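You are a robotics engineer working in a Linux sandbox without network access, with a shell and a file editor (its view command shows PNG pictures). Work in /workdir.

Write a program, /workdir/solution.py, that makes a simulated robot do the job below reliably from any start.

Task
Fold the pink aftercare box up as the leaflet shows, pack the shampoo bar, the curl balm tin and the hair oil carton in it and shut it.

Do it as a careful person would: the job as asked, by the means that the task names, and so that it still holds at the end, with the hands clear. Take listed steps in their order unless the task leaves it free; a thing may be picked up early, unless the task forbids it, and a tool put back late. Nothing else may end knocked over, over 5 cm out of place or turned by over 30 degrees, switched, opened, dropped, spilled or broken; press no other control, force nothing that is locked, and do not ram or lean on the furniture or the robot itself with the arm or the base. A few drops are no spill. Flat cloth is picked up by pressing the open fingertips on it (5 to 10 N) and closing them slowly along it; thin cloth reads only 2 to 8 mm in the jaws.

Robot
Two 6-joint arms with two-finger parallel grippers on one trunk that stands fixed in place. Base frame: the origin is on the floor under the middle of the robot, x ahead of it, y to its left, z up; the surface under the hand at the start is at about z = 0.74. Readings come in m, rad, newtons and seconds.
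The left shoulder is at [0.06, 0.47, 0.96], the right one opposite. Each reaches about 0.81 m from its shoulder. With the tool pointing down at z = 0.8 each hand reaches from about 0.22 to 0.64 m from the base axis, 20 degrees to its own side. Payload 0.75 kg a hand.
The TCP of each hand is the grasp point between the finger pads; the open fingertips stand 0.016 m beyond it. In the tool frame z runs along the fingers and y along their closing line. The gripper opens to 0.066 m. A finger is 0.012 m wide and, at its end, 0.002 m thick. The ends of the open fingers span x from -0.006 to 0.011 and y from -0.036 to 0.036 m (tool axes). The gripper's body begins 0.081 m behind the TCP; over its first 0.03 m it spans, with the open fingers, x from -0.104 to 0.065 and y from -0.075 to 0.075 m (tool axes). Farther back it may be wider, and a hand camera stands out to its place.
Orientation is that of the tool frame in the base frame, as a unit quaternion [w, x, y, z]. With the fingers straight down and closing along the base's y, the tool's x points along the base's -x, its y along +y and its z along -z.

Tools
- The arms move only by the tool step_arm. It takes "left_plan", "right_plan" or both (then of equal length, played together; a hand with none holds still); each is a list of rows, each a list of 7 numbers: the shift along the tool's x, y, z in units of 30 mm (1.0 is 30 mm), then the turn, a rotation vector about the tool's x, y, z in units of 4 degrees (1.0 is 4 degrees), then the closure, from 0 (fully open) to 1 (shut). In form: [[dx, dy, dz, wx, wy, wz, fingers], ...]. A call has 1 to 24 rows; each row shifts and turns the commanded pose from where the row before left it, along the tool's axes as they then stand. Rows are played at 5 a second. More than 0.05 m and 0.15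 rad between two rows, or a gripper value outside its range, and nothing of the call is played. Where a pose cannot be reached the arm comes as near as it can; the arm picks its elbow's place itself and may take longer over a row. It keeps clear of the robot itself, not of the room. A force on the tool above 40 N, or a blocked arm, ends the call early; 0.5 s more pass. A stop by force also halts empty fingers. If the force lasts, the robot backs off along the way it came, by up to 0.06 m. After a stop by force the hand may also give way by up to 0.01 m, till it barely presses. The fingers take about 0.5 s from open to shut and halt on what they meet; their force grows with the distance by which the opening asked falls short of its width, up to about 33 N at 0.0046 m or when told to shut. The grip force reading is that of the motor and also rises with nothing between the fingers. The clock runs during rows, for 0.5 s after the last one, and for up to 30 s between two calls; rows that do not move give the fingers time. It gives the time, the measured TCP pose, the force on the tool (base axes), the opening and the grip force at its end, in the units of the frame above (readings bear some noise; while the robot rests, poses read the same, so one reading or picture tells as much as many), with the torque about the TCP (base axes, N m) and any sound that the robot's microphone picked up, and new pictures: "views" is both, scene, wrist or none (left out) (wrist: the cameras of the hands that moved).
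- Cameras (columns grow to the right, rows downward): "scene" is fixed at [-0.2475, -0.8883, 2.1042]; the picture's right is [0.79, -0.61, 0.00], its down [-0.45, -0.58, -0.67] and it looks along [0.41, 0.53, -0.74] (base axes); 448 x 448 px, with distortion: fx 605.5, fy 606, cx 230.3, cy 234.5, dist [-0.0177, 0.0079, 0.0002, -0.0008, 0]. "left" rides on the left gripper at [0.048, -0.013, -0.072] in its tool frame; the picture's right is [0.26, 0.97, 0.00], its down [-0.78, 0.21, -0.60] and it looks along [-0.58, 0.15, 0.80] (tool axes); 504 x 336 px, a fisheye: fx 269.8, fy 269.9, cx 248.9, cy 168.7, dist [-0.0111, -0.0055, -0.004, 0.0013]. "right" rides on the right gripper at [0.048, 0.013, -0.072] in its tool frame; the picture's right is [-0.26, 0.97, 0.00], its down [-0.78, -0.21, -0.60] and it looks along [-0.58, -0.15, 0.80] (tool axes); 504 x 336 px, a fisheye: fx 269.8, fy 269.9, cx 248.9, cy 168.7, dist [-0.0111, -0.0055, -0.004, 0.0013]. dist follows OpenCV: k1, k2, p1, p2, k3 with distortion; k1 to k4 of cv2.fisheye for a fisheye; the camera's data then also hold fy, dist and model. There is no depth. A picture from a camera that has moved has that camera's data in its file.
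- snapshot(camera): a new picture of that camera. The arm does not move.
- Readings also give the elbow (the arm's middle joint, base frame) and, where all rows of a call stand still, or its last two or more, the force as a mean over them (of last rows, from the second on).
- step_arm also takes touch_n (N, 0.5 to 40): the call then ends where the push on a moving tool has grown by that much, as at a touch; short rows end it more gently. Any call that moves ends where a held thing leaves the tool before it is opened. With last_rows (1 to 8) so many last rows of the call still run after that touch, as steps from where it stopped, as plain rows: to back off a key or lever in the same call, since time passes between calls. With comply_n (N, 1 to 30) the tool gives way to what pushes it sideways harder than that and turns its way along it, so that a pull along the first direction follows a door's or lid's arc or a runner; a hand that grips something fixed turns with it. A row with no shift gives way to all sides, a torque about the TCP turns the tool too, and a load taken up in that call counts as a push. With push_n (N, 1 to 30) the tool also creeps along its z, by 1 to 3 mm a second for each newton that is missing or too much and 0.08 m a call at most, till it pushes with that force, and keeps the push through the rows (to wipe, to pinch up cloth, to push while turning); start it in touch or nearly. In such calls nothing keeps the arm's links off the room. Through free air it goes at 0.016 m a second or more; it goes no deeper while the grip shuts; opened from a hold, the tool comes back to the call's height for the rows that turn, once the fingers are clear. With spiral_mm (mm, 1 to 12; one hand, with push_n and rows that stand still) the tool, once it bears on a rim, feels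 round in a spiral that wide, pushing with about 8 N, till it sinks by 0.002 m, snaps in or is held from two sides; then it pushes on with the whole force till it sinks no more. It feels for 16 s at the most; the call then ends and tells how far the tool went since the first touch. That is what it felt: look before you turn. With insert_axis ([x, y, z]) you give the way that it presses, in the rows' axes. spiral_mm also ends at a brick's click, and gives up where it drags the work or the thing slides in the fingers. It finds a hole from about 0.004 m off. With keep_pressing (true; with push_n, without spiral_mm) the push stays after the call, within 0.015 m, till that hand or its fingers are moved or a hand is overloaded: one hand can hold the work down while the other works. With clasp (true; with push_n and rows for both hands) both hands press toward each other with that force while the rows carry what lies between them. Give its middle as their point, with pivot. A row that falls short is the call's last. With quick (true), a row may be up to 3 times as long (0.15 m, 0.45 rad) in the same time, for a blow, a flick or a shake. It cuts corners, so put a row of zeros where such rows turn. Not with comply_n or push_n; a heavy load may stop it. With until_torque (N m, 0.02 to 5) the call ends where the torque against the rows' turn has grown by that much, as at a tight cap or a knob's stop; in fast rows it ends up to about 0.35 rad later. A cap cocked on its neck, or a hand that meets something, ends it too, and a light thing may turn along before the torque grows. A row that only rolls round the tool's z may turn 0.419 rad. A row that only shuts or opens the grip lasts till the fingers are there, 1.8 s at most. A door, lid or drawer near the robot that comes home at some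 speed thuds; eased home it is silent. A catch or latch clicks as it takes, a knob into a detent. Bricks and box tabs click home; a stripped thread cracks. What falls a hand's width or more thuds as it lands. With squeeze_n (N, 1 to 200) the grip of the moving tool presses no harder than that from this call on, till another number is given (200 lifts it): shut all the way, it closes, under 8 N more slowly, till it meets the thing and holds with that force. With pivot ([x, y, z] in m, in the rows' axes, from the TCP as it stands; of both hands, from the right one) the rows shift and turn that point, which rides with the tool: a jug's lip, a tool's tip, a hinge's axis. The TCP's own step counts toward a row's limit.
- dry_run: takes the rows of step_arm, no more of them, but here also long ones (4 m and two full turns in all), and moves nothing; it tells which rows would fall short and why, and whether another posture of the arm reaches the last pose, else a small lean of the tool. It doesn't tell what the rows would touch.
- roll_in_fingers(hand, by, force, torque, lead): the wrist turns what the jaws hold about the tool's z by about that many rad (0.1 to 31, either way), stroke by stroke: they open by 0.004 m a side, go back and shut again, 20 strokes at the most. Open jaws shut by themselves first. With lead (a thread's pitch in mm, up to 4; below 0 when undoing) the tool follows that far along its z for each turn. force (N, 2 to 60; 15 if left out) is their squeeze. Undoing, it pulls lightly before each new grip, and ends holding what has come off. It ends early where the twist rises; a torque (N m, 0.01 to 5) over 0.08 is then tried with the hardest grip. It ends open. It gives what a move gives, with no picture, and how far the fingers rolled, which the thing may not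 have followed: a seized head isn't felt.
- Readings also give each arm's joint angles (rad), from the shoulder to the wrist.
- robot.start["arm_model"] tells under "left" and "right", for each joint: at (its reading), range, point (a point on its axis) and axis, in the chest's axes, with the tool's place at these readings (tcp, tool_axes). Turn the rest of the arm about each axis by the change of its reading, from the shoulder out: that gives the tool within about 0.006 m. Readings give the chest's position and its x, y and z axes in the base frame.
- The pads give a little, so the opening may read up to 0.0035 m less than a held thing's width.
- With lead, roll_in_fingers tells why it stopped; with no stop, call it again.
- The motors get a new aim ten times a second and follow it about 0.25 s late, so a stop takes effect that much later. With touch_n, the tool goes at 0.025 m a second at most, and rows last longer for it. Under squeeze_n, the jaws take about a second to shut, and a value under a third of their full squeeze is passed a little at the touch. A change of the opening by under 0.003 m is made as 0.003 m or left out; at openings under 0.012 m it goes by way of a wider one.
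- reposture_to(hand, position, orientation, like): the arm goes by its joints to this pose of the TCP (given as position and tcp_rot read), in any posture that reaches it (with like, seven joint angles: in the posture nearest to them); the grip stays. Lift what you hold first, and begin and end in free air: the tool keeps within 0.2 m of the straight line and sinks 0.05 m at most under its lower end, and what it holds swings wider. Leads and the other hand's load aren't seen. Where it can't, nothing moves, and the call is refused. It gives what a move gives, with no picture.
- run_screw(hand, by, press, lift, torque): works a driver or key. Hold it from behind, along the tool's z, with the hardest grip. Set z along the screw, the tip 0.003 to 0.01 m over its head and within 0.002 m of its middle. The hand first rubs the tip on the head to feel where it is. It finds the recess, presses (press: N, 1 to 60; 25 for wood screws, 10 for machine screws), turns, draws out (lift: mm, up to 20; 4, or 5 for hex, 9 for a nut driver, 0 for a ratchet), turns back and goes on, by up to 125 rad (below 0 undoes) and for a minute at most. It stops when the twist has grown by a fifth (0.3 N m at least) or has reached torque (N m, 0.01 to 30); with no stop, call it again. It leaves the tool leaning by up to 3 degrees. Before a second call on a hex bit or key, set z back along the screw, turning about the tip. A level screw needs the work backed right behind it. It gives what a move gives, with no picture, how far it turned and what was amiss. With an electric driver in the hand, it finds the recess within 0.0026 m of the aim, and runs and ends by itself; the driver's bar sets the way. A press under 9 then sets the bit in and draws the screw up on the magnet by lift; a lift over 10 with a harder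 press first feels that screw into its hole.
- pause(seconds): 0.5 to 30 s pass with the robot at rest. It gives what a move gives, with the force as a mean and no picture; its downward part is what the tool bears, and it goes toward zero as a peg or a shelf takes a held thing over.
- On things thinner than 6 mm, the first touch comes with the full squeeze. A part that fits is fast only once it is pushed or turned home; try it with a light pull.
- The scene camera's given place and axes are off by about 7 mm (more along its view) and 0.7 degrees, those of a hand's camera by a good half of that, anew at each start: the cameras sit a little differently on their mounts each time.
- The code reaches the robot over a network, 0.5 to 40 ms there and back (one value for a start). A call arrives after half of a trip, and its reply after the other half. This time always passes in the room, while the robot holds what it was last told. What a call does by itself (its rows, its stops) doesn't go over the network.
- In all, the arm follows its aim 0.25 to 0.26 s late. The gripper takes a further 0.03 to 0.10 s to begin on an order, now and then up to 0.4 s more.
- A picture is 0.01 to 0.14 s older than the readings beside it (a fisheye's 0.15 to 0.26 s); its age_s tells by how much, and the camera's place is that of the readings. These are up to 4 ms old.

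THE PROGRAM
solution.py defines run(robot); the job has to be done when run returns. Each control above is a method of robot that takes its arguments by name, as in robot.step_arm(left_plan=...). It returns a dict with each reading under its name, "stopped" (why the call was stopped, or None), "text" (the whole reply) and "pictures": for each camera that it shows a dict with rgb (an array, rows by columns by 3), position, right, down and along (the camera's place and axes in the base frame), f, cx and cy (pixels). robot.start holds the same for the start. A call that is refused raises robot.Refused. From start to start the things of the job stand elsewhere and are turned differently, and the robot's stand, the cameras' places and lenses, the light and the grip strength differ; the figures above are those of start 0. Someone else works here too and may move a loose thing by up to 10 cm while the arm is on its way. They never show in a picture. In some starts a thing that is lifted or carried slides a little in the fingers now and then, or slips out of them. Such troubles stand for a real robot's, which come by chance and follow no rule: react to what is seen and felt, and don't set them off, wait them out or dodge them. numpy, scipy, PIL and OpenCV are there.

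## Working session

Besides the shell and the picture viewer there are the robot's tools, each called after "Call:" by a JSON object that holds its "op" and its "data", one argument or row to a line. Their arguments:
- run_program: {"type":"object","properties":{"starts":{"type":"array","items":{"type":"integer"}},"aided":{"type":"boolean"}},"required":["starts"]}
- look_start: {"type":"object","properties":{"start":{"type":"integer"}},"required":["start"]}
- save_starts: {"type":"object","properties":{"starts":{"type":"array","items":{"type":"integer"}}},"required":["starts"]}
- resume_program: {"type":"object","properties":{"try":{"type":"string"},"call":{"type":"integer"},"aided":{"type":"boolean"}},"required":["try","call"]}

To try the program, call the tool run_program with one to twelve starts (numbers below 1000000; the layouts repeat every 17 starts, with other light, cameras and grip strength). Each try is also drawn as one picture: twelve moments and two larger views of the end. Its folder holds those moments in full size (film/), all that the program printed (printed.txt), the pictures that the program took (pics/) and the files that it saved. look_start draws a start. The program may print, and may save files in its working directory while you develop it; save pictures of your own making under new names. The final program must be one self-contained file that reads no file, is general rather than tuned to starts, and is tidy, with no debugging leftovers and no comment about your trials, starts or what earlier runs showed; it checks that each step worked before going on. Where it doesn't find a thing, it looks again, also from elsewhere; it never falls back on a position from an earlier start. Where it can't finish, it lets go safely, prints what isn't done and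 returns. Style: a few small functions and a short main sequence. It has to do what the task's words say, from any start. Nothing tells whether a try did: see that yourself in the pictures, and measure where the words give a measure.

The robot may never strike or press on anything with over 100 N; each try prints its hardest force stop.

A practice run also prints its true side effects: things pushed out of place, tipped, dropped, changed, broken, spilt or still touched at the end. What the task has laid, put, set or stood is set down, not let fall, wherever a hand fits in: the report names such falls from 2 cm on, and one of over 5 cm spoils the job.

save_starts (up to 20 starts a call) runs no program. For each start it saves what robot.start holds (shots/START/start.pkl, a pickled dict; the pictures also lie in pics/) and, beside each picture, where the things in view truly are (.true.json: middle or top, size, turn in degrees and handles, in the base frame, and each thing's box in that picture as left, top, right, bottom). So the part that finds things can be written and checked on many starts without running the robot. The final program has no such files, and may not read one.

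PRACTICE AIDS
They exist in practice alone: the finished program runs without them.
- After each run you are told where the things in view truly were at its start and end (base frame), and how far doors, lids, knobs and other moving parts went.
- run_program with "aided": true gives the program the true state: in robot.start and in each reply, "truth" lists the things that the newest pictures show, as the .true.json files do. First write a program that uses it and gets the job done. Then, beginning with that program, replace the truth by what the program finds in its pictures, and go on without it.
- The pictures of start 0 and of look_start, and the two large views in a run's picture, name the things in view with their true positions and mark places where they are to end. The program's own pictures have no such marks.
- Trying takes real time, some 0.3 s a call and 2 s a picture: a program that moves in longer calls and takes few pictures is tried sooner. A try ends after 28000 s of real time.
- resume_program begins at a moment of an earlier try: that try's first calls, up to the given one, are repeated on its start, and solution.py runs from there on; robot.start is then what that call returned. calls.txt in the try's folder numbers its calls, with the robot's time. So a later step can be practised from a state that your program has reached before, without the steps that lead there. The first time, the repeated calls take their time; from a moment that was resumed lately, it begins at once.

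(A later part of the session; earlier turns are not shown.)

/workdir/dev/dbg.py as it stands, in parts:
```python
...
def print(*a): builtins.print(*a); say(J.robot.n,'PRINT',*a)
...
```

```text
start 552323: the program ran to its end; ended at 1285 s after 725 calls; force stops 1, the hardest at 40 N; side effects: none; picture: runs/082_start552323/film.png
truly, at the start (base frame, m): pink aftercare box middle [0.441, 0.227, 0.741], turned -9.0 degrees; shampoo bar middle [0.443, -0.057, 0.754], turned 108.0 degrees; pink aftercare box inside top [0.441, 0.229, 0.743], turned -9.0 degrees; curl balm tin middle [0.367, -0.076, 0.754], turned 96.0 degrees; hair oil carton middle [0.296, -0.093, 0.754], turned 101.0 degrees; pink aftercare box left side middle [0.336, 0.244, 0.741], turned to -0.0 degrees (shut 90.0, open 0.0); pink aftercare box left front ear middle [0.32, 0.143, 0.741], turned to -0.0 degrees (shut 90.0, open 0.0); pink aftercare box front wall middle [0.425, 0.127, 0.741], turned to -0.0 degrees (shut 90.0, open 0.0); pink aftercare box left back ear middle [0.352, 0.344, 0.741], turned to 0.0 degrees (shut 90.0, open 0.0); pink aftercare box wall top middle [0.421, 0.1, 0.741], turned to -0.0 degrees (shut 90.0, open 0.0); pink aftercare box back wall middle [0.457, 0.328, 0.741], turned to -0.0 degrees (shut 90.0, open 0.0); pink aftercare box inner wall middle [0.416, 0.073, 0.741], turned to 0.0 degrees (shut 90.0, open 0.0); goods tray middle [0.37, -0.075, 0.745], turned 104.0 degrees; pink aftercare box right side middle [0.546, 0.211, 0.741], turned to -0.0 degrees (shut 90.0, open 0.0); pink aftercare box right front ear middle [0.529, 0.11, 0.741], turned to -0.0 degrees (shut 90.0, open 0.0); pink aftercare box left lid wing middle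 [0.378, 0.44, 0.741], turned to 0.0 degrees (shut 90.0, open 0.0)
truly, at the end (base frame, m): pink aftercare box middle [0.375, 0.099, 0.741], turned 0.0 degrees; pink aftercare box back wall middle [0.375, 0.176, 0.766], turned to 87.4 degrees (shut 90.0, open 0.0); pink aftercare box lid middle [0.375, 0.106, 0.79], turned to 92.6 degrees (shut 90.0, open 0.0); pink aftercare box left lid wing middle [0.299, 0.103, 0.772], turned to 91.7 degrees (shut 90.0, open 0.0); pink aftercare box left side middle [0.293, 0.099, 0.766], turned to 89.3 degrees (shut 90.0, open 0.0); pink aftercare box right side middle [0.457, 0.099, 0.766], turned to 89.3 degrees (shut 90.0, open 0.0); goods tray middle [0.37, -0.075, 0.745], turned 104.0 degrees; pink aftercare box wall top middle [0.375, 0.025, 0.791], turned to 85.3 degrees (shut 90.0, open 0.0); pink aftercare box lid flap middle [0.375, 0.034, 0.77], turned to 87.1 degrees (shut 90.0, open 0.0); pink aftercare box inner wall middle [0.375, 0.029, 0.767], turned to 93.9 degrees (shut 90.0, open 0.0); pink aftercare box front wall middle [0.375, 0.022, 0.766], turned to 89.4 degrees (shut 90.0, open 0.0); box leaflet middle [0.751, 0.221, 0.873], turned -85.0 degrees
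truly, parts that move: pink aftercare box left side turns from 90 (shut) to 0 (open) degrees: -0 at the start, -0 to 148.9 on the way, 89.3 at the end; pink aftercare box left front ear turns from 90 (shut) to 0 (open) degrees: -0 at the start, -29 to 162.3 on the way, 89.6 at the end; pink aftercare box front wall turns from 90 (shut) to 0 (open) degrees: -0 at the start, -3.5 to 90.6 on the way, 89.4 at the end; pink aftercare box left back ear turns from 90 (shut) to 0 (open) degrees: 0 at the start, -29.6 to 163.7 on the way, 89.5 at the end; pink aftercare box wall top turns from 90 (shut) to 0 (open) degrees: -0 at the start, -0.1 to 97.6 on the way, 85.3 at the end; pink aftercare box back wall turns from 90 (shut) to 0 (open) degrees: -0 at the start, -1.3 to 90.5 on the way, 87.4 at the end; pink aftercare box inner wall turns from 90 (shut) to 0 (open) degrees: 0 at the start, 0 to 109.1 on the way, 93.9 at the end; pink aftercare box right side turns from 90 (shut) to 0 (open) degrees: -0 at the start, -0 to 148.2 on the way, 89.3 at the end
folding the right side - stopped in row 1 (left hand): the force on the tool passed its limit at 40 N (the readings are from after the stop); the commanded pose is now the measured one
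folding the left front ear - the box is no longer where it was

start 576042: the program ran to its end; ended at 1280 s after 740 calls; force stops 0; side effects: none; picture: runs/082_start576042/film.png
truly, at the start (base frame, m): pink aftercare box middle [0.381, 0.161, 0.741], turned 21.0 degrees; shampoo bar middle [0.423, -0.138, 0.754], turned 163.0 degrees; pink aftercare box inside top [0.381, 0.162, 0.743], turned 21.0 degrees; curl balm tin middle [0.395, -0.211, 0.754], turned 151.0 degrees; hair oil carton middle [0.369, -0.279, 0.754], turned 156.0 degrees; goods tray middle [0.396, -0.208, 0.745], turned 159.0 degrees; pink aftercare box left front ear middle [0.32, 0.027, 0.741], turned to -0.0 degrees (shut 90.0, open 0.0); pink aftercare box left side middle [0.282, 0.122, 0.741], turned to -0.0 degrees (shut 90.0, open 0.0); pink aftercare box inner wall middle [0.438, 0.015, 0.741], turned to 0.0 degrees (shut 90.0, open 0.0); pink aftercare box front wall middle [0.418, 0.066, 0.741], turned to -0.0 degrees (shut 90.0, open 0.0); pink aftercare box wall top middle [0.428, 0.04, 0.741], turned to -0.0 degrees (shut 90.0, open 0.0); pink aftercare box left back ear middle [0.246, 0.216, 0.741], turned to 0.0 degrees (shut 90.0, open 0.0); pink aftercare box back wall middle [0.345, 0.255, 0.741], turned to -0.0 degrees (shut 90.0, open 0.0); pink aftercare box right front ear middle [0.517, 0.104, 0.741], turned to -0.0 degrees (shut 90.0, open 0.0); pink aftercare box right side middle [0.48, 0.199, 0.741], turned to -0.0 degrees (shut 90.0, open 0.0); pink aftercare box left lid wing middle [0.219, 0.313, 0.741], turned to 0.0 degrees (shut 90.0, open 0.0)
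truly, at the end (base frame, m): pink aftercare box middle [0.371, 0.073, 0.741], turned 2.0 degrees; pink aftercare box back wall middle [0.369, 0.151, 0.766], turned to 87.6 degrees (shut 90.0, open 0.0); goods tray middle [0.396, -0.208, 0.745], turned 159.0 degrees; pink aftercare box lid middle [0.371, 0.08, 0.788], turned to 94.1 degrees (shut 90.0, open 0.0); pink aftercare box left lid wing middle [0.294, 0.075, 0.77], turned to 90.7 degrees (shut 90.0, open 0.0); pink aftercare box left side middle [0.289, 0.071, 0.766], turned to 89.6 degrees (shut 90.0, open 0.0); pink aftercare box right side middle [0.453, 0.075, 0.766], turned to 89.5 degrees (shut 90.0, open 0.0); pink aftercare box wall top middle [0.373, -0.001, 0.791], turned to 86.4 degrees (shut 90.0, open 0.0); pink aftercare box lid flap middle [0.373, 0.008, 0.766], turned to 85.7 degrees (shut 90.0, open 0.0); pink aftercare box inner wall middle [0.373, 0.003, 0.767], turned to 92.7 degrees (shut 90.0, open 0.0); pink aftercare box front wall middle [0.373, -0.004, 0.766], turned to 89.4 degrees (shut 90.0, open 0.0); box leaflet middle [0.64, 0.097, 0.873], turned -86.0 degrees
truly, parts that move: pink aftercare box left front ear turns from 90 (shut) to 0 (open) degrees: -0 at the start, -41 to 162.9 on the way, 89.6 at the end; pink aftercare box left side turns from 90 (shut) to 0 (open) degrees: -0 at the start, -0 to 151.2 on the way, 89.6 at the end; pink aftercare box inner wall turns from 90 (shut) to 0 (open) degrees: 0 at the start, 0 to 110.2 on the way, 92.7 at the end; pink aftercare box front wall turns from 90 (shut) to 0 (open) degrees: -0 at the start, -4 to 90.9 on the way, 89.4 at the end; pink aftercare box wall top turns from 90 (shut) to 0 (open) degrees: -0 at the start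, -0.1 to 97.5 on the way, 86.4 at the end; pink aftercare box left back ear turns from 90 (shut) to 0 (open) degrees: 0 at the start, -41.3 to 164.3 on the way, 89.4 at the end; pink aftercare box back wall turns from 90 (shut) to 0 (open) degrees: -0 at the start, -1.3 to 90.5 on the way, 87.6 at the end; pink aftercare box right front ear turns from 90 (shut) to 0 (open) degrees: -0 at the start, -17.7 to 160 on the way, 89.6 at the end
folding the left front ear - the box is no longer where it was

start 599761: the program ran to its end; ended at 1426 s after 817 calls; force stops 1, the hardest at 44 N; side effects: none; picture: runs/082_start599761/film.png
truly, at the start (base frame, m): pink aftercare box middle [0.371, 0.029, 0.741], turned 13.0 degrees; shampoo bar middle [0.289, -0.333, 0.754], turned -64.0 degrees; pink aftercare box inside top [0.37, 0.031, 0.743], turned 13.0 degrees; curl balm tin middle [0.361, -0.303, 0.754], turned -76.0 degrees; hair oil carton middle [0.429, -0.275, 0.754], turned -71.0 degrees; pink aftercare box front wall middle [0.394, -0.069, 0.741], turned to -0.0 degrees (shut 90.0, open 0.0); pink aftercare box left side middle [0.267, 0.005, 0.741], turned to -0.0 degrees (shut 90.0, open 0.0); pink aftercare box wall top middle [0.4, -0.096, 0.741], turned to -0.0 degrees (shut 90.0, open 0.0); pink aftercare box left front ear middle [0.291, -0.094, 0.741], turned to -0.0 degrees (shut 90.0, open 0.0); pink aftercare box inner wall middle [0.406, -0.123, 0.741], turned to 0.0 degrees (shut 90.0, open 0.0); pink aftercare box back wall middle [0.348, 0.128, 0.741], turned to -0.0 degrees (shut 90.0, open 0.0); goods tray middle [0.359, -0.304, 0.745], turned -68.0 degrees; pink aftercare box right side middle [0.474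, 0.054, 0.741], turned to -0.0 degrees (shut 90.0, open 0.0); pink aftercare box left back ear middle [0.244, 0.103, 0.741], turned to 0.0 degrees (shut 90.0, open 0.0); pink aftercare box right front ear middle [0.497, -0.046, 0.741], turned to -0.0 degrees (shut 90.0, open 0.0); pink aftercare box right back ear middle [0.451, 0.152, 0.741], turned to 0.0 degrees (shut 90.0, open 0.0)
truly, at the end (base frame, m): pink aftercare box middle [0.383, 0.071, 0.741], turned 5.0 degrees; goods tray middle [0.359, -0.304, 0.745], turned -68.0 degrees; pink aftercare box back wall middle [0.376, 0.149, 0.766], turned to 87.4 degrees (shut 90.0, open 0.0); pink aftercare box lid middle [0.382, 0.079, 0.791], turned to 92.5 degrees (shut 90.0, open 0.0); pink aftercare box left lid wing middle [0.306, 0.069, 0.772], turned to 90.9 degrees (shut 90.0, open 0.0); pink aftercare box left side middle [0.302, 0.064, 0.766], turned to 89.3 degrees (shut 90.0, open 0.0); pink aftercare box right side middle [0.465, 0.079, 0.766], turned to 89.3 degrees (shut 90.0, open 0.0); pink aftercare box wall top middle [0.39, -0.002, 0.791], turned to 85.4 degrees (shut 90.0, open 0.0); pink aftercare box lid flap middle [0.389, 0.006, 0.771], turned to 87.2 degrees (shut 90.0, open 0.0); pink aftercare box inner wall middle [0.389, 0.002, 0.767], turned to 93.7 degrees (shut 90.0, open 0.0); pink aftercare box front wall middle [0.39, -0.005, 0.766], turned to 89.4 degrees (shut 90.0, open 0.0)
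truly, parts that move: pink aftercare box front wall turns from 90 (shut) to 0 (open) degrees: -0 at the start, -4.1 to 90.6 on the way, 89.4 at the end; pink aftercare box left side turns from 90 (shut) to 0 (open) degrees: -0 at the start, -0 to 145.4 on the way, 89.3 at the end; pink aftercare box wall top turns from 90 (shut) to 0 (open) degrees: -0 at the start, -0.1 to 97.6 on the way, 85.4 at the end; pink aftercare box left front ear turns from 90 (shut) to 0 (open) degrees: -0 at the start, -20.5 to 163.4 on the way, 89.6 at the end; pink aftercare box inner wall turns from 90 (shut) to 0 (open) degrees: 0 at the start, 0 to 109.4 on the way, 93.7 at the end; pink aftercare box back wall turns from 90 (shut) to 0 (open) degrees: -0 at the start, -1.3 to 90.5 on the way, 87.4 at the end; pink aftercare box right side turns from 90 (shut) to 0 (open) degrees: -0 at the start, -0 to 148.5 on the way, 89.3 at the end; pink aftercare box left back ear turns from 90 (shut) to 0 (open) degrees: 0 at the start, -20.9 to 165.7 on the way, 89.6 at the end
folding the left side - stopped in row 3 (left hand): the force on the tool passed its limit at 44 N (the readings are from after the stop); the commanded pose is now the measured one
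packing the curl balm tin - it is no longer where it was
packing the hair oil carton - something is in the way

start 623483: the program ran to its end; ended at 1290 s after 747 calls; force stops 0; side effects: none; picture: runs/082_start623483/film.png
truly, at the start (base frame, m): pink aftercare box middle [0.477, 0.137, 0.741], turned 24.0 degrees; shampoo bar middle [0.512, -0.22, 0.754], turned 86.0 degrees; pink aftercare box inside top [0.476, 0.139, 0.743], turned 24.0 degrees; curl balm tin middle [0.435, -0.209, 0.754], turned 74.0 degrees; hair oil carton middle [0.362, -0.199, 0.754], turned 79.0 degrees; goods tray middle [0.438, -0.21, 0.745], turned 82.0 degrees; pink aftercare box left front ear middle [0.423, 0.0, 0.741], turned to -0.0 degrees (shut 90.0, open 0.0); pink aftercare box left back ear middle [0.339, 0.185, 0.741], turned to 0.0 degrees (shut 90.0, open 0.0); pink aftercare box left side middle [0.38, 0.093, 0.741], turned to -0.0 degrees (shut 90.0, open 0.0); pink aftercare box inner wall middle [0.542, -0.005, 0.741], turned to 0.0 degrees (shut 90.0, open 0.0); pink aftercare box left lid wing middle [0.307, 0.28, 0.741], turned to 0.0 degrees (shut 90.0, open 0.0); pink aftercare box wall top middle [0.53, 0.02, 0.741], turned to -0.0 degrees (shut 90.0, open 0.0); pink aftercare box back wall middle [0.435, 0.229, 0.741], turned to -0.0 degrees (shut 90.0, open 0.0); pink aftercare box front wall middle [0.519, 0.045, 0.741], turned to -0.0 degrees (shut 90.0, open 0.0); pink aftercare box lid middle [0.395, 0.317, 0.741], turned to 0.0 degrees (shut 90.0, open 0.0); pink aftercare box right back ear middle [0.532, 0.273, 0.741], turned to 0.0 degrees (shut 90.0, open 0.0)
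truly, at the end (base frame, m): pink aftercare box middle [0.379, 0.071, 0.741], turned -1.0 degrees; pink aftercare box back wall middle [0.38, 0.148, 0.766], turned to 87.5 degrees (shut 90.0, open 0.0); goods tray middle [0.438, -0.21, 0.745], turned 82.0 degrees; pink aftercare box lid middle [0.379, 0.078, 0.79], turned to 92.8 degrees (shut 90.0, open 0.0); pink aftercare box left lid wing middle [0.302, 0.076, 0.771], turned to 91.7 degrees (shut 90.0, open 0.0); pink aftercare box left side middle [0.297, 0.072, 0.766], turned to 89.8 degrees (shut 90.0, open 0.0); pink aftercare box right side middle [0.461, 0.069, 0.766], turned to 89.3 degrees (shut 90.0, open 0.0); pink aftercare box wall top middle [0.378, -0.003, 0.791], turned to 85.9 degrees (shut 90.0, open 0.0); pink aftercare box lid flap middle [0.378, 0.005, 0.77], turned to 86.8 degrees (shut 90.0, open 0.0); pink aftercare box inner wall middle [0.378, 0.001, 0.767], turned to 93.3 degrees (shut 90.0, open 0.0); pink aftercare box front wall middle [0.377, -0.006, 0.766], turned to 89.4 degrees (shut 90.0, open 0.0)
truly, parts that move: pink aftercare box left front ear turns from 90 (shut) to 0 (open) degrees: -0 at the start, -41.7 to 161.9 on the way, 89.6 at the end; pink aftercare box left back ear turns from 90 (shut) to 0 (open) degrees: 0 at the start, -42.2 to 163.8 on the way, 89.4 at the end; pink aftercare box left side turns from 90 (shut) to 0 (open) degrees: -0 at the start, -0 to 152 on the way, 89.8 at the end; pink aftercare box inner wall turns from 90 (shut) to 0 (open) degrees: 0 at the start, 0 to 110 on the way, 93.3 at the end; pink aftercare box left lid wing turns from 90 (shut) to 0 (open) degrees: 0 at the start, -0.1 to 158.3 on the way, 91.7 at the end; pink aftercare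 box wall top turns from 90 (shut) to 0 (open) degrees: -0 at the start, -0.1 to 97.4 on the way, 85.9 at the end; pink aftercare box back wall turns from 90 (shut) to 0 (open) degrees: -0 at the start, -1.2 to 90.5 on the way, 87.5 at the end; pink aftercare box front wall turns from 90 (shut) to 0 (open) degrees: -0 at the start, -5 to 90.6 on the way, 89.4 at the end
```

```bash
cd /workdir && python3 - <<'E'
import glob,os
from PIL import Image, ImageDraw
runs=sorted(glob.glob('runs/082_start*'))
im=Image.new('RGB',(4*380,5*254))
for i,r in enumerate(runs):
    L=sorted(glob.glob(r+'/pics/*_left.png'),key=lambda f:int(os.path.basename(f).split('_')[0]))[-4:]
    for j,f in enumerate((L[1],L[3])):
        p=Image.open(f).convert('RGB').crop((40,30,400,270)).resize((380,254),Image.LANCZOS)
        ImageDraw.Draw(p).text((4,4),r[9:]+' '+os.path.basename(f),fill=(255,255,0))
        im.paste(p,((i//5*2+j)*380,i%5*254))
im.save('/tmp/ends82.png')
E
```

```text
(no output)
```

View /tmp/ends82.png

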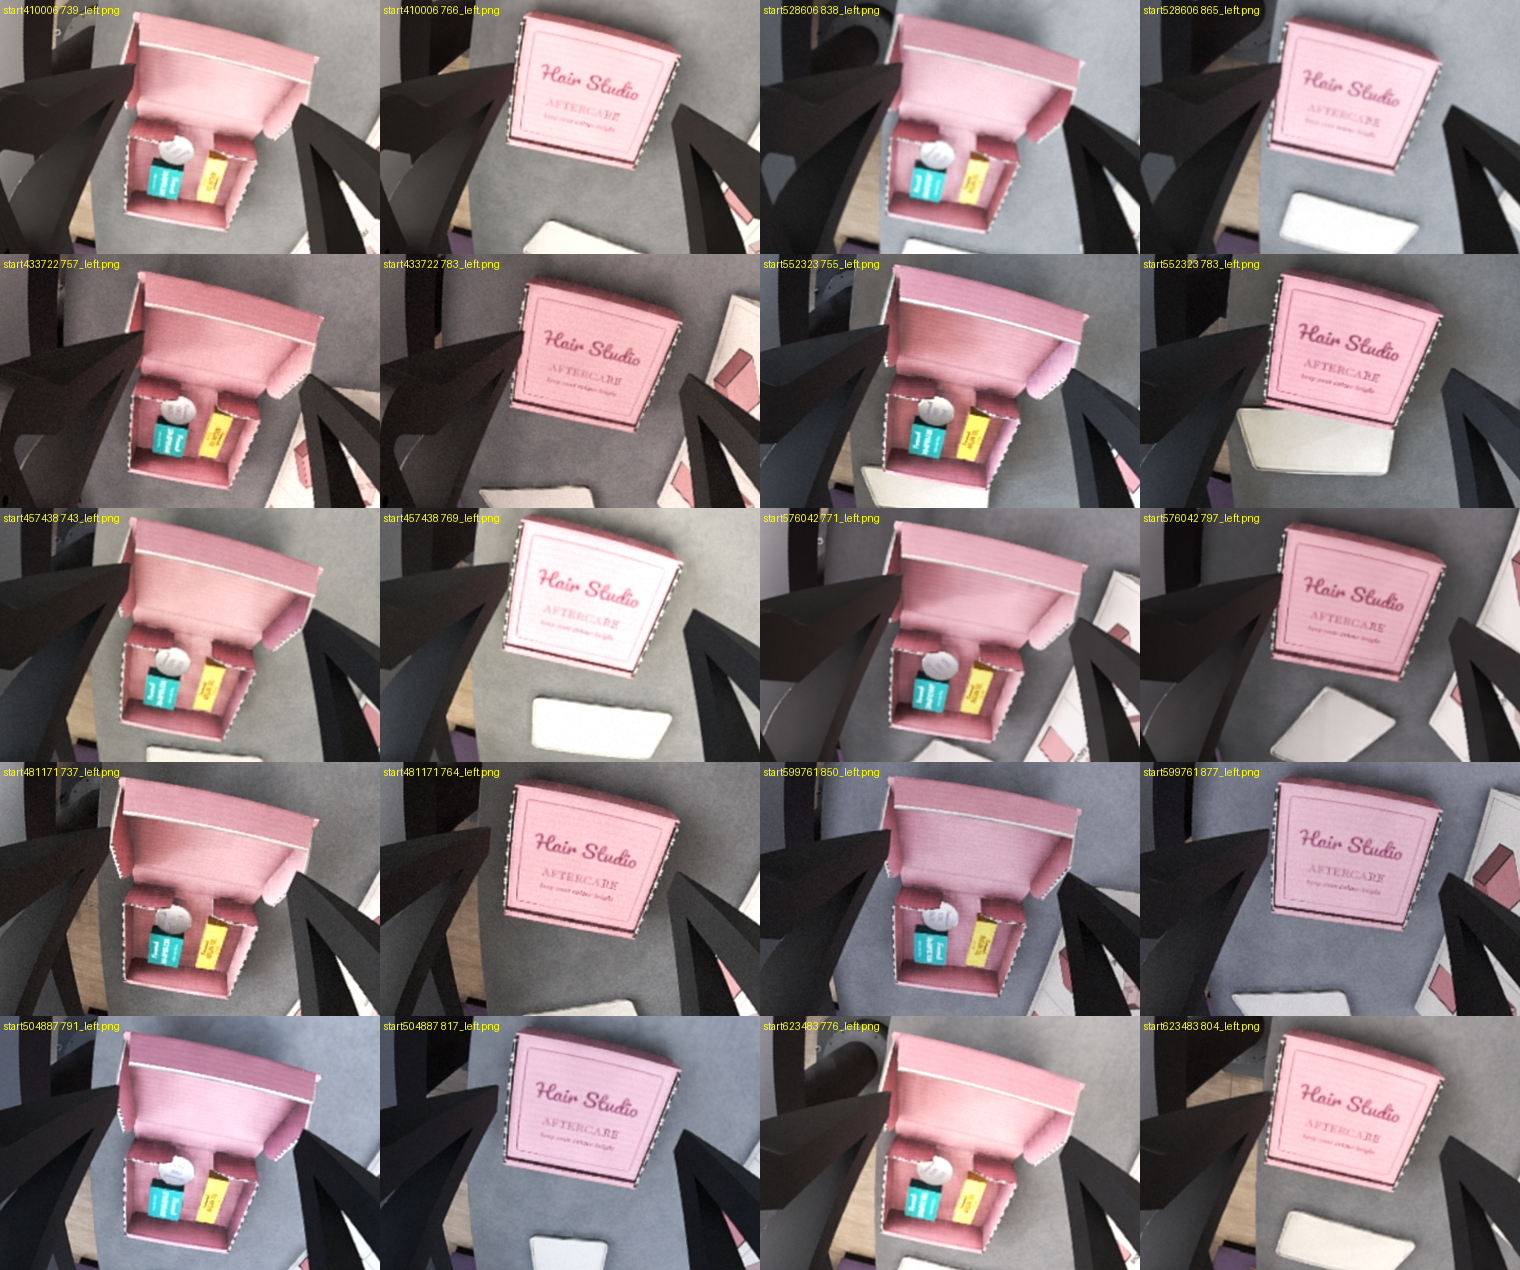

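```bash
cd /workdir && python3 - <<'E'
import glob,os
from PIL import Image, ImageDraw
num=lambda f:int(os.path.basename(f).split('_')[0])
rows=[]
for s in (457438,481171,504887,528606,599761):
    r='runs/082_start%d'%s
    L=sorted(map(num,glob.glob(r+'/pics/*_left.png')))
    R=[f for f in sorted(glob.glob(r+'/pics/*_right.png'),key=num) if L[-5]<num(f)<L[-4]]
    print(s,[num(f) for f in R]); rows.append((s,R))
W,H=252,168
tiles=[(s,f) for s,R in rows for f in R+[None]*(-len(R)%7)]
im=Image.new('RGB',(7*W,len(tiles)//7*H))
for k,(s,f) in enumerate(tiles):
    if f:
        p=Image.open(f).convert('RGB').resize((W,H),Image.LANCZOS); ImageDraw.Draw(p).text((3,3),'%d %d'%(s,num(f)),fill=(255,0,0)); im.paste(p,(k%7*W,k//7*H))
im.save('/tmp/pack82.png'); print(im.size)
E
```

```text
457438 [649, 651, 669, 672, 674, 691, 694, 697, 713, 716, 718, 736]
481171 [649, 651, 669, 672, 674, 684, 687, 706, 709, 711, 729]
504887 [682, 684, 701, 704, 706, 719, 722, 739, 742, 745, 763, 766, 784]
528606 [732, 734, 741, 744, 755, 759, 776, 779, 781, 799, 802, 804, 811, 814, 831]
599761 [733, 735, 753, 756, 758, 765, 768, 786, 789, 791, 808, 811, 822, 825, 843]
(1764, 2016)
```

View /tmp/pack82.png

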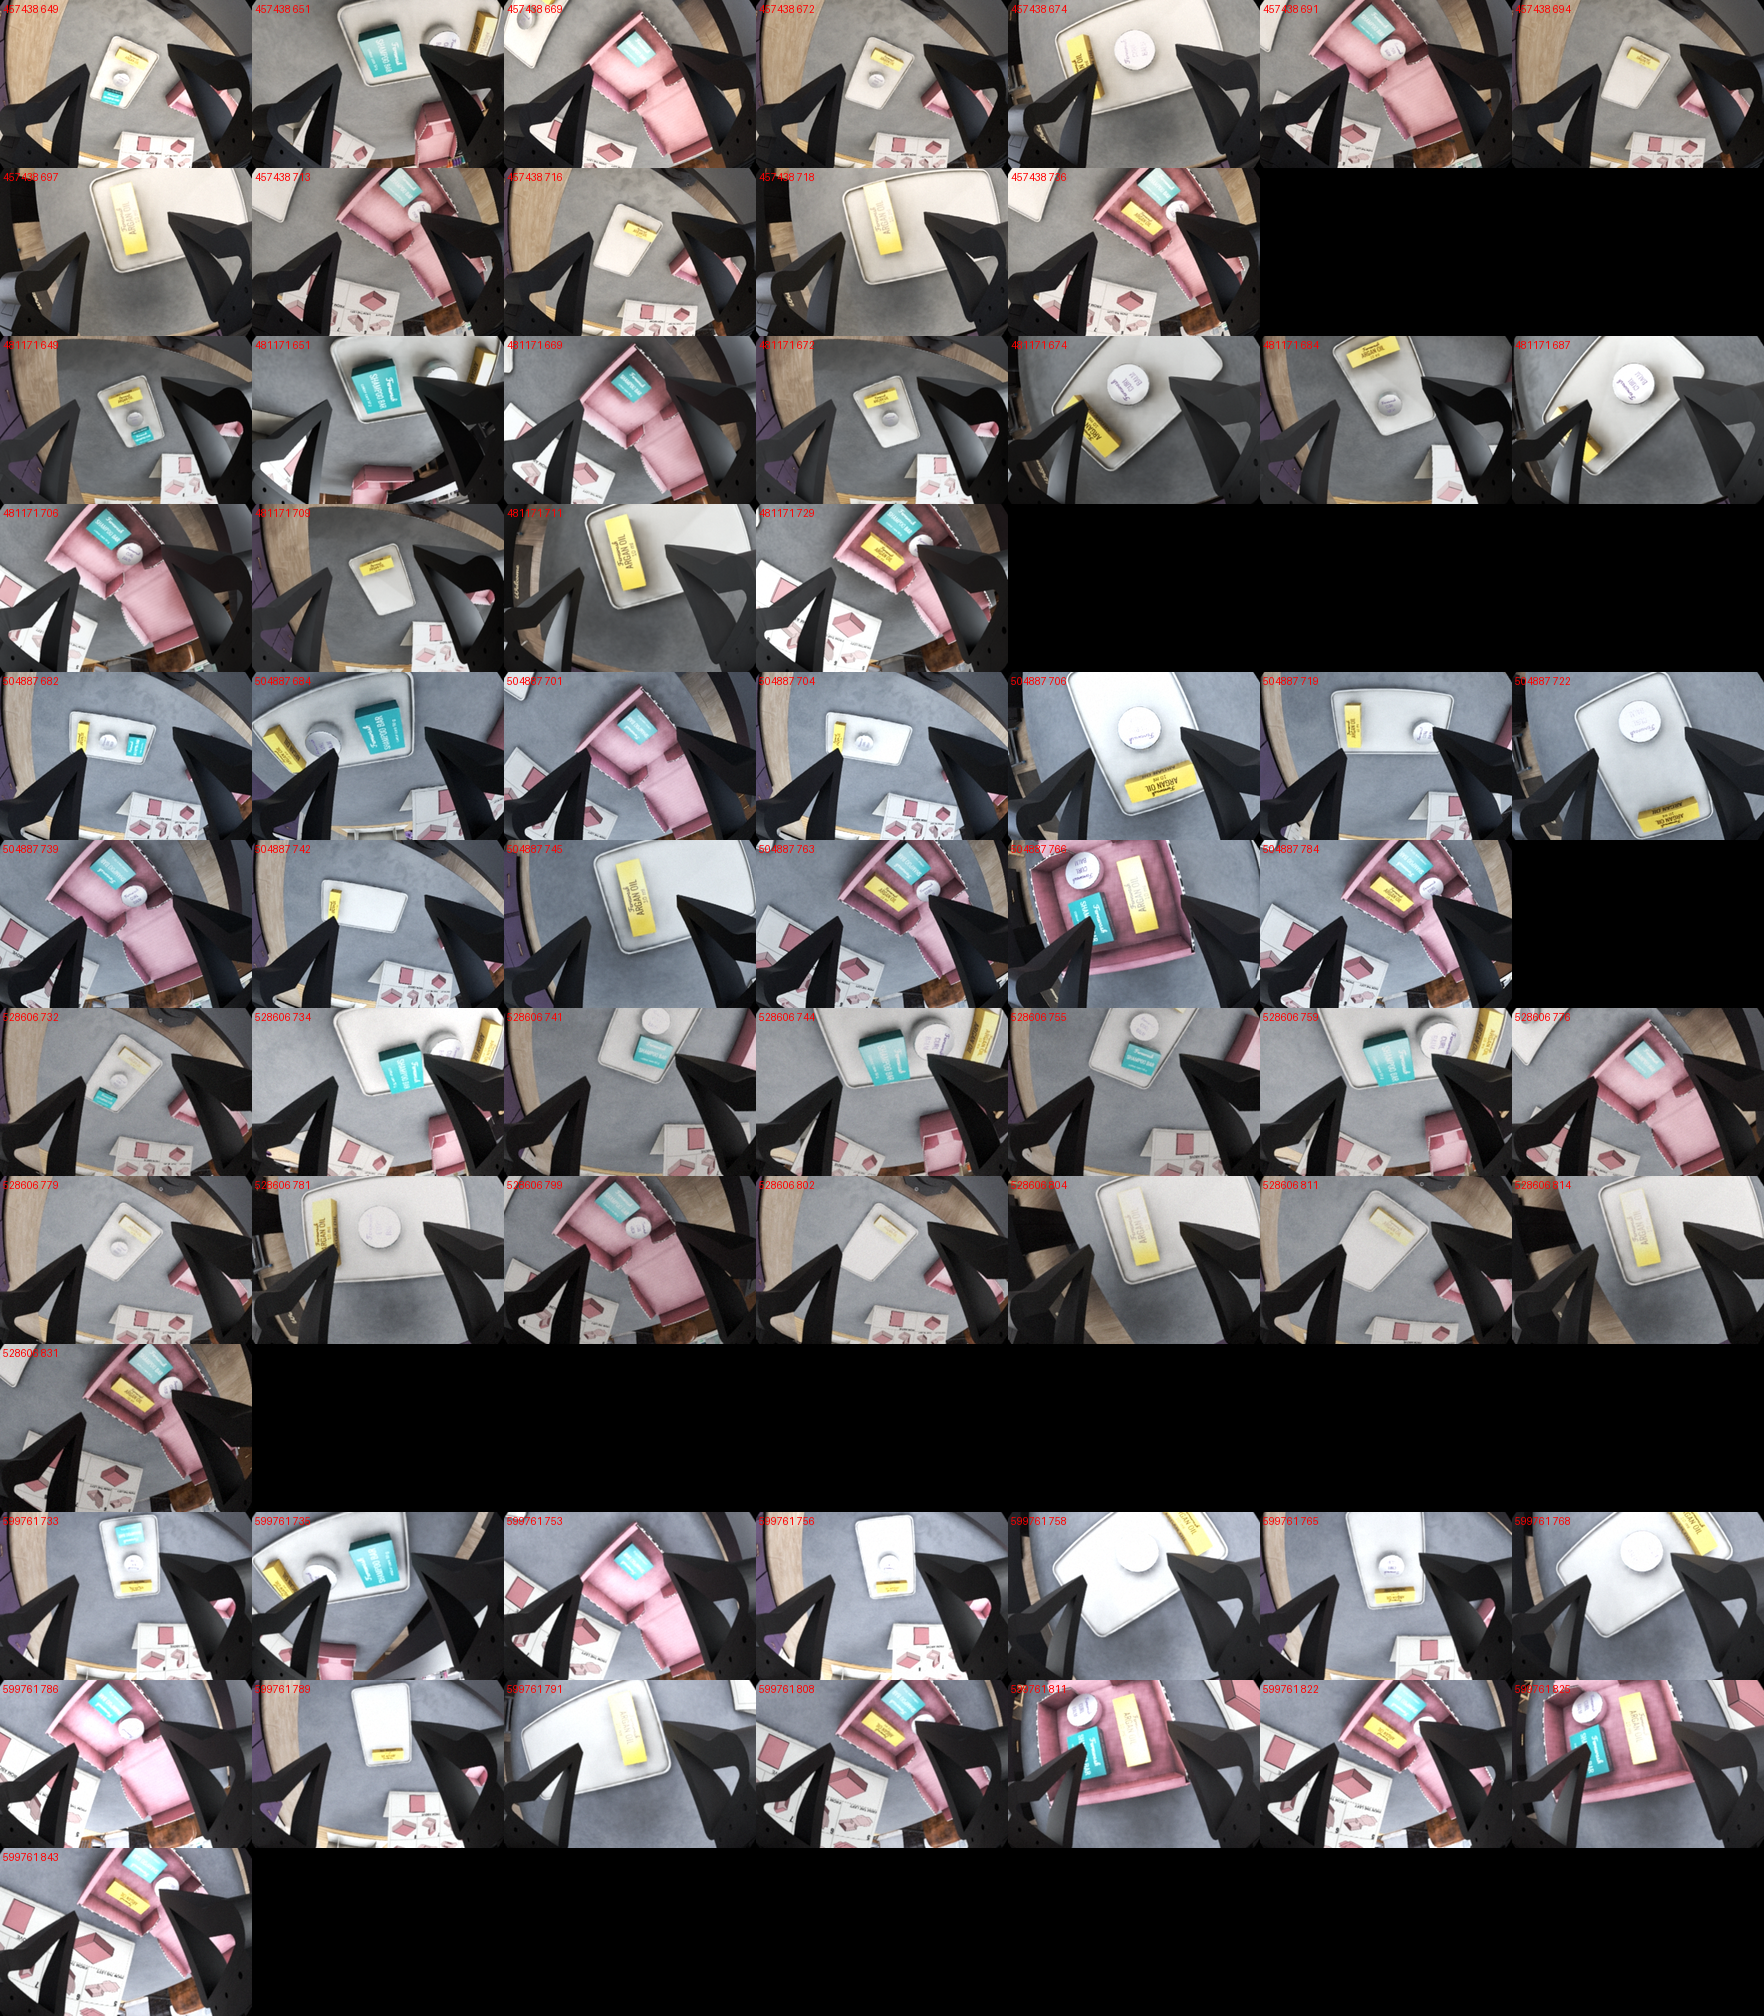

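```bash
cd /workdir && cmp solution.py runs/082_start623483/solution.py && cmp solution.py runs/081_start20001/solution.py && echo same; grep -nE "truth|pickle|open\(|\.load|imread|imwrite|\.save|RESUME|FAKE|trial|layout|TODO|import " solution.py; grep -n "print(" solution.py; grep -nE "^\s*#|  # " solution.py | cut -c1-150
```

```text
same
6:from contextlib import suppress
7:from copy import deepcopy
8:from itertools import product
10:import cv2
11:import numpy as np
12:from scipy.spatial.transform import Rotation
870:                print(what, "-", trouble)
1520:                print("packing the", name, "-", trouble)
1593:            print("Gave up:", trouble)
1594:            print("Not done:", ", ".join(rest.__name__.replace("_", " ") for rest in STEPS[i:]))
23:# Geometry
68:# The arms
301:# The box
304:HINGES = {  # panel: parent, a point of its crease on the flat blank (mm), the direction in which it runs out
320:OUTLINES = [  # convex pieces of the right half of the blank (mm); two corners stand for a piece that spans both halves
358:# Seeing the box
361:LENS_SCALE, LENS_SHIFT = 1.005, {"left": (0.4, 1.25), "right": (0.4, 2.2)}  # corrections to the hand cameras' data
659:# Seeing the goods
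661:GOODS = {  # length and width (mm), colour axis (None: bare metal), place in the box (mm) and turn
683:    trust = np.interp(unit(middle - eye[:2]) @ ways, (-0.7, 0), (0.2, 1))  # the near side is apt to be hidden
734:# Moves that all steps share
766:FROM_FRONT = pointing(90, 38, -90)  # the right hand's stance at the front wall
881:# Getting ready
883:TOURS = {  # point along the blank (mm), heading, tilt, roll, distance
995:# The sides and their ears
1155:# The front wall and its roll
1188:# The right hand's way round the roll: inner fingertip (u, w), tilt, opening, push (u, w).
1277:# The back wall, the lid's wings and its tuck
1379:# Packing
1408:SLANTS = (0, 0), (0, 180), (14, 0), (14, 180), (25, 180), (26, 0), (36, 180)  # tilt, and roll that lifts the camera
1526:# Shutting
1528:SHUT = (  # back wall, lid, distance of the fingertip from the lid's crease, jaw opening
1570:    if job.box.fold["lid"] > 45:  # it has come up again, so it needs a firmer seat
```

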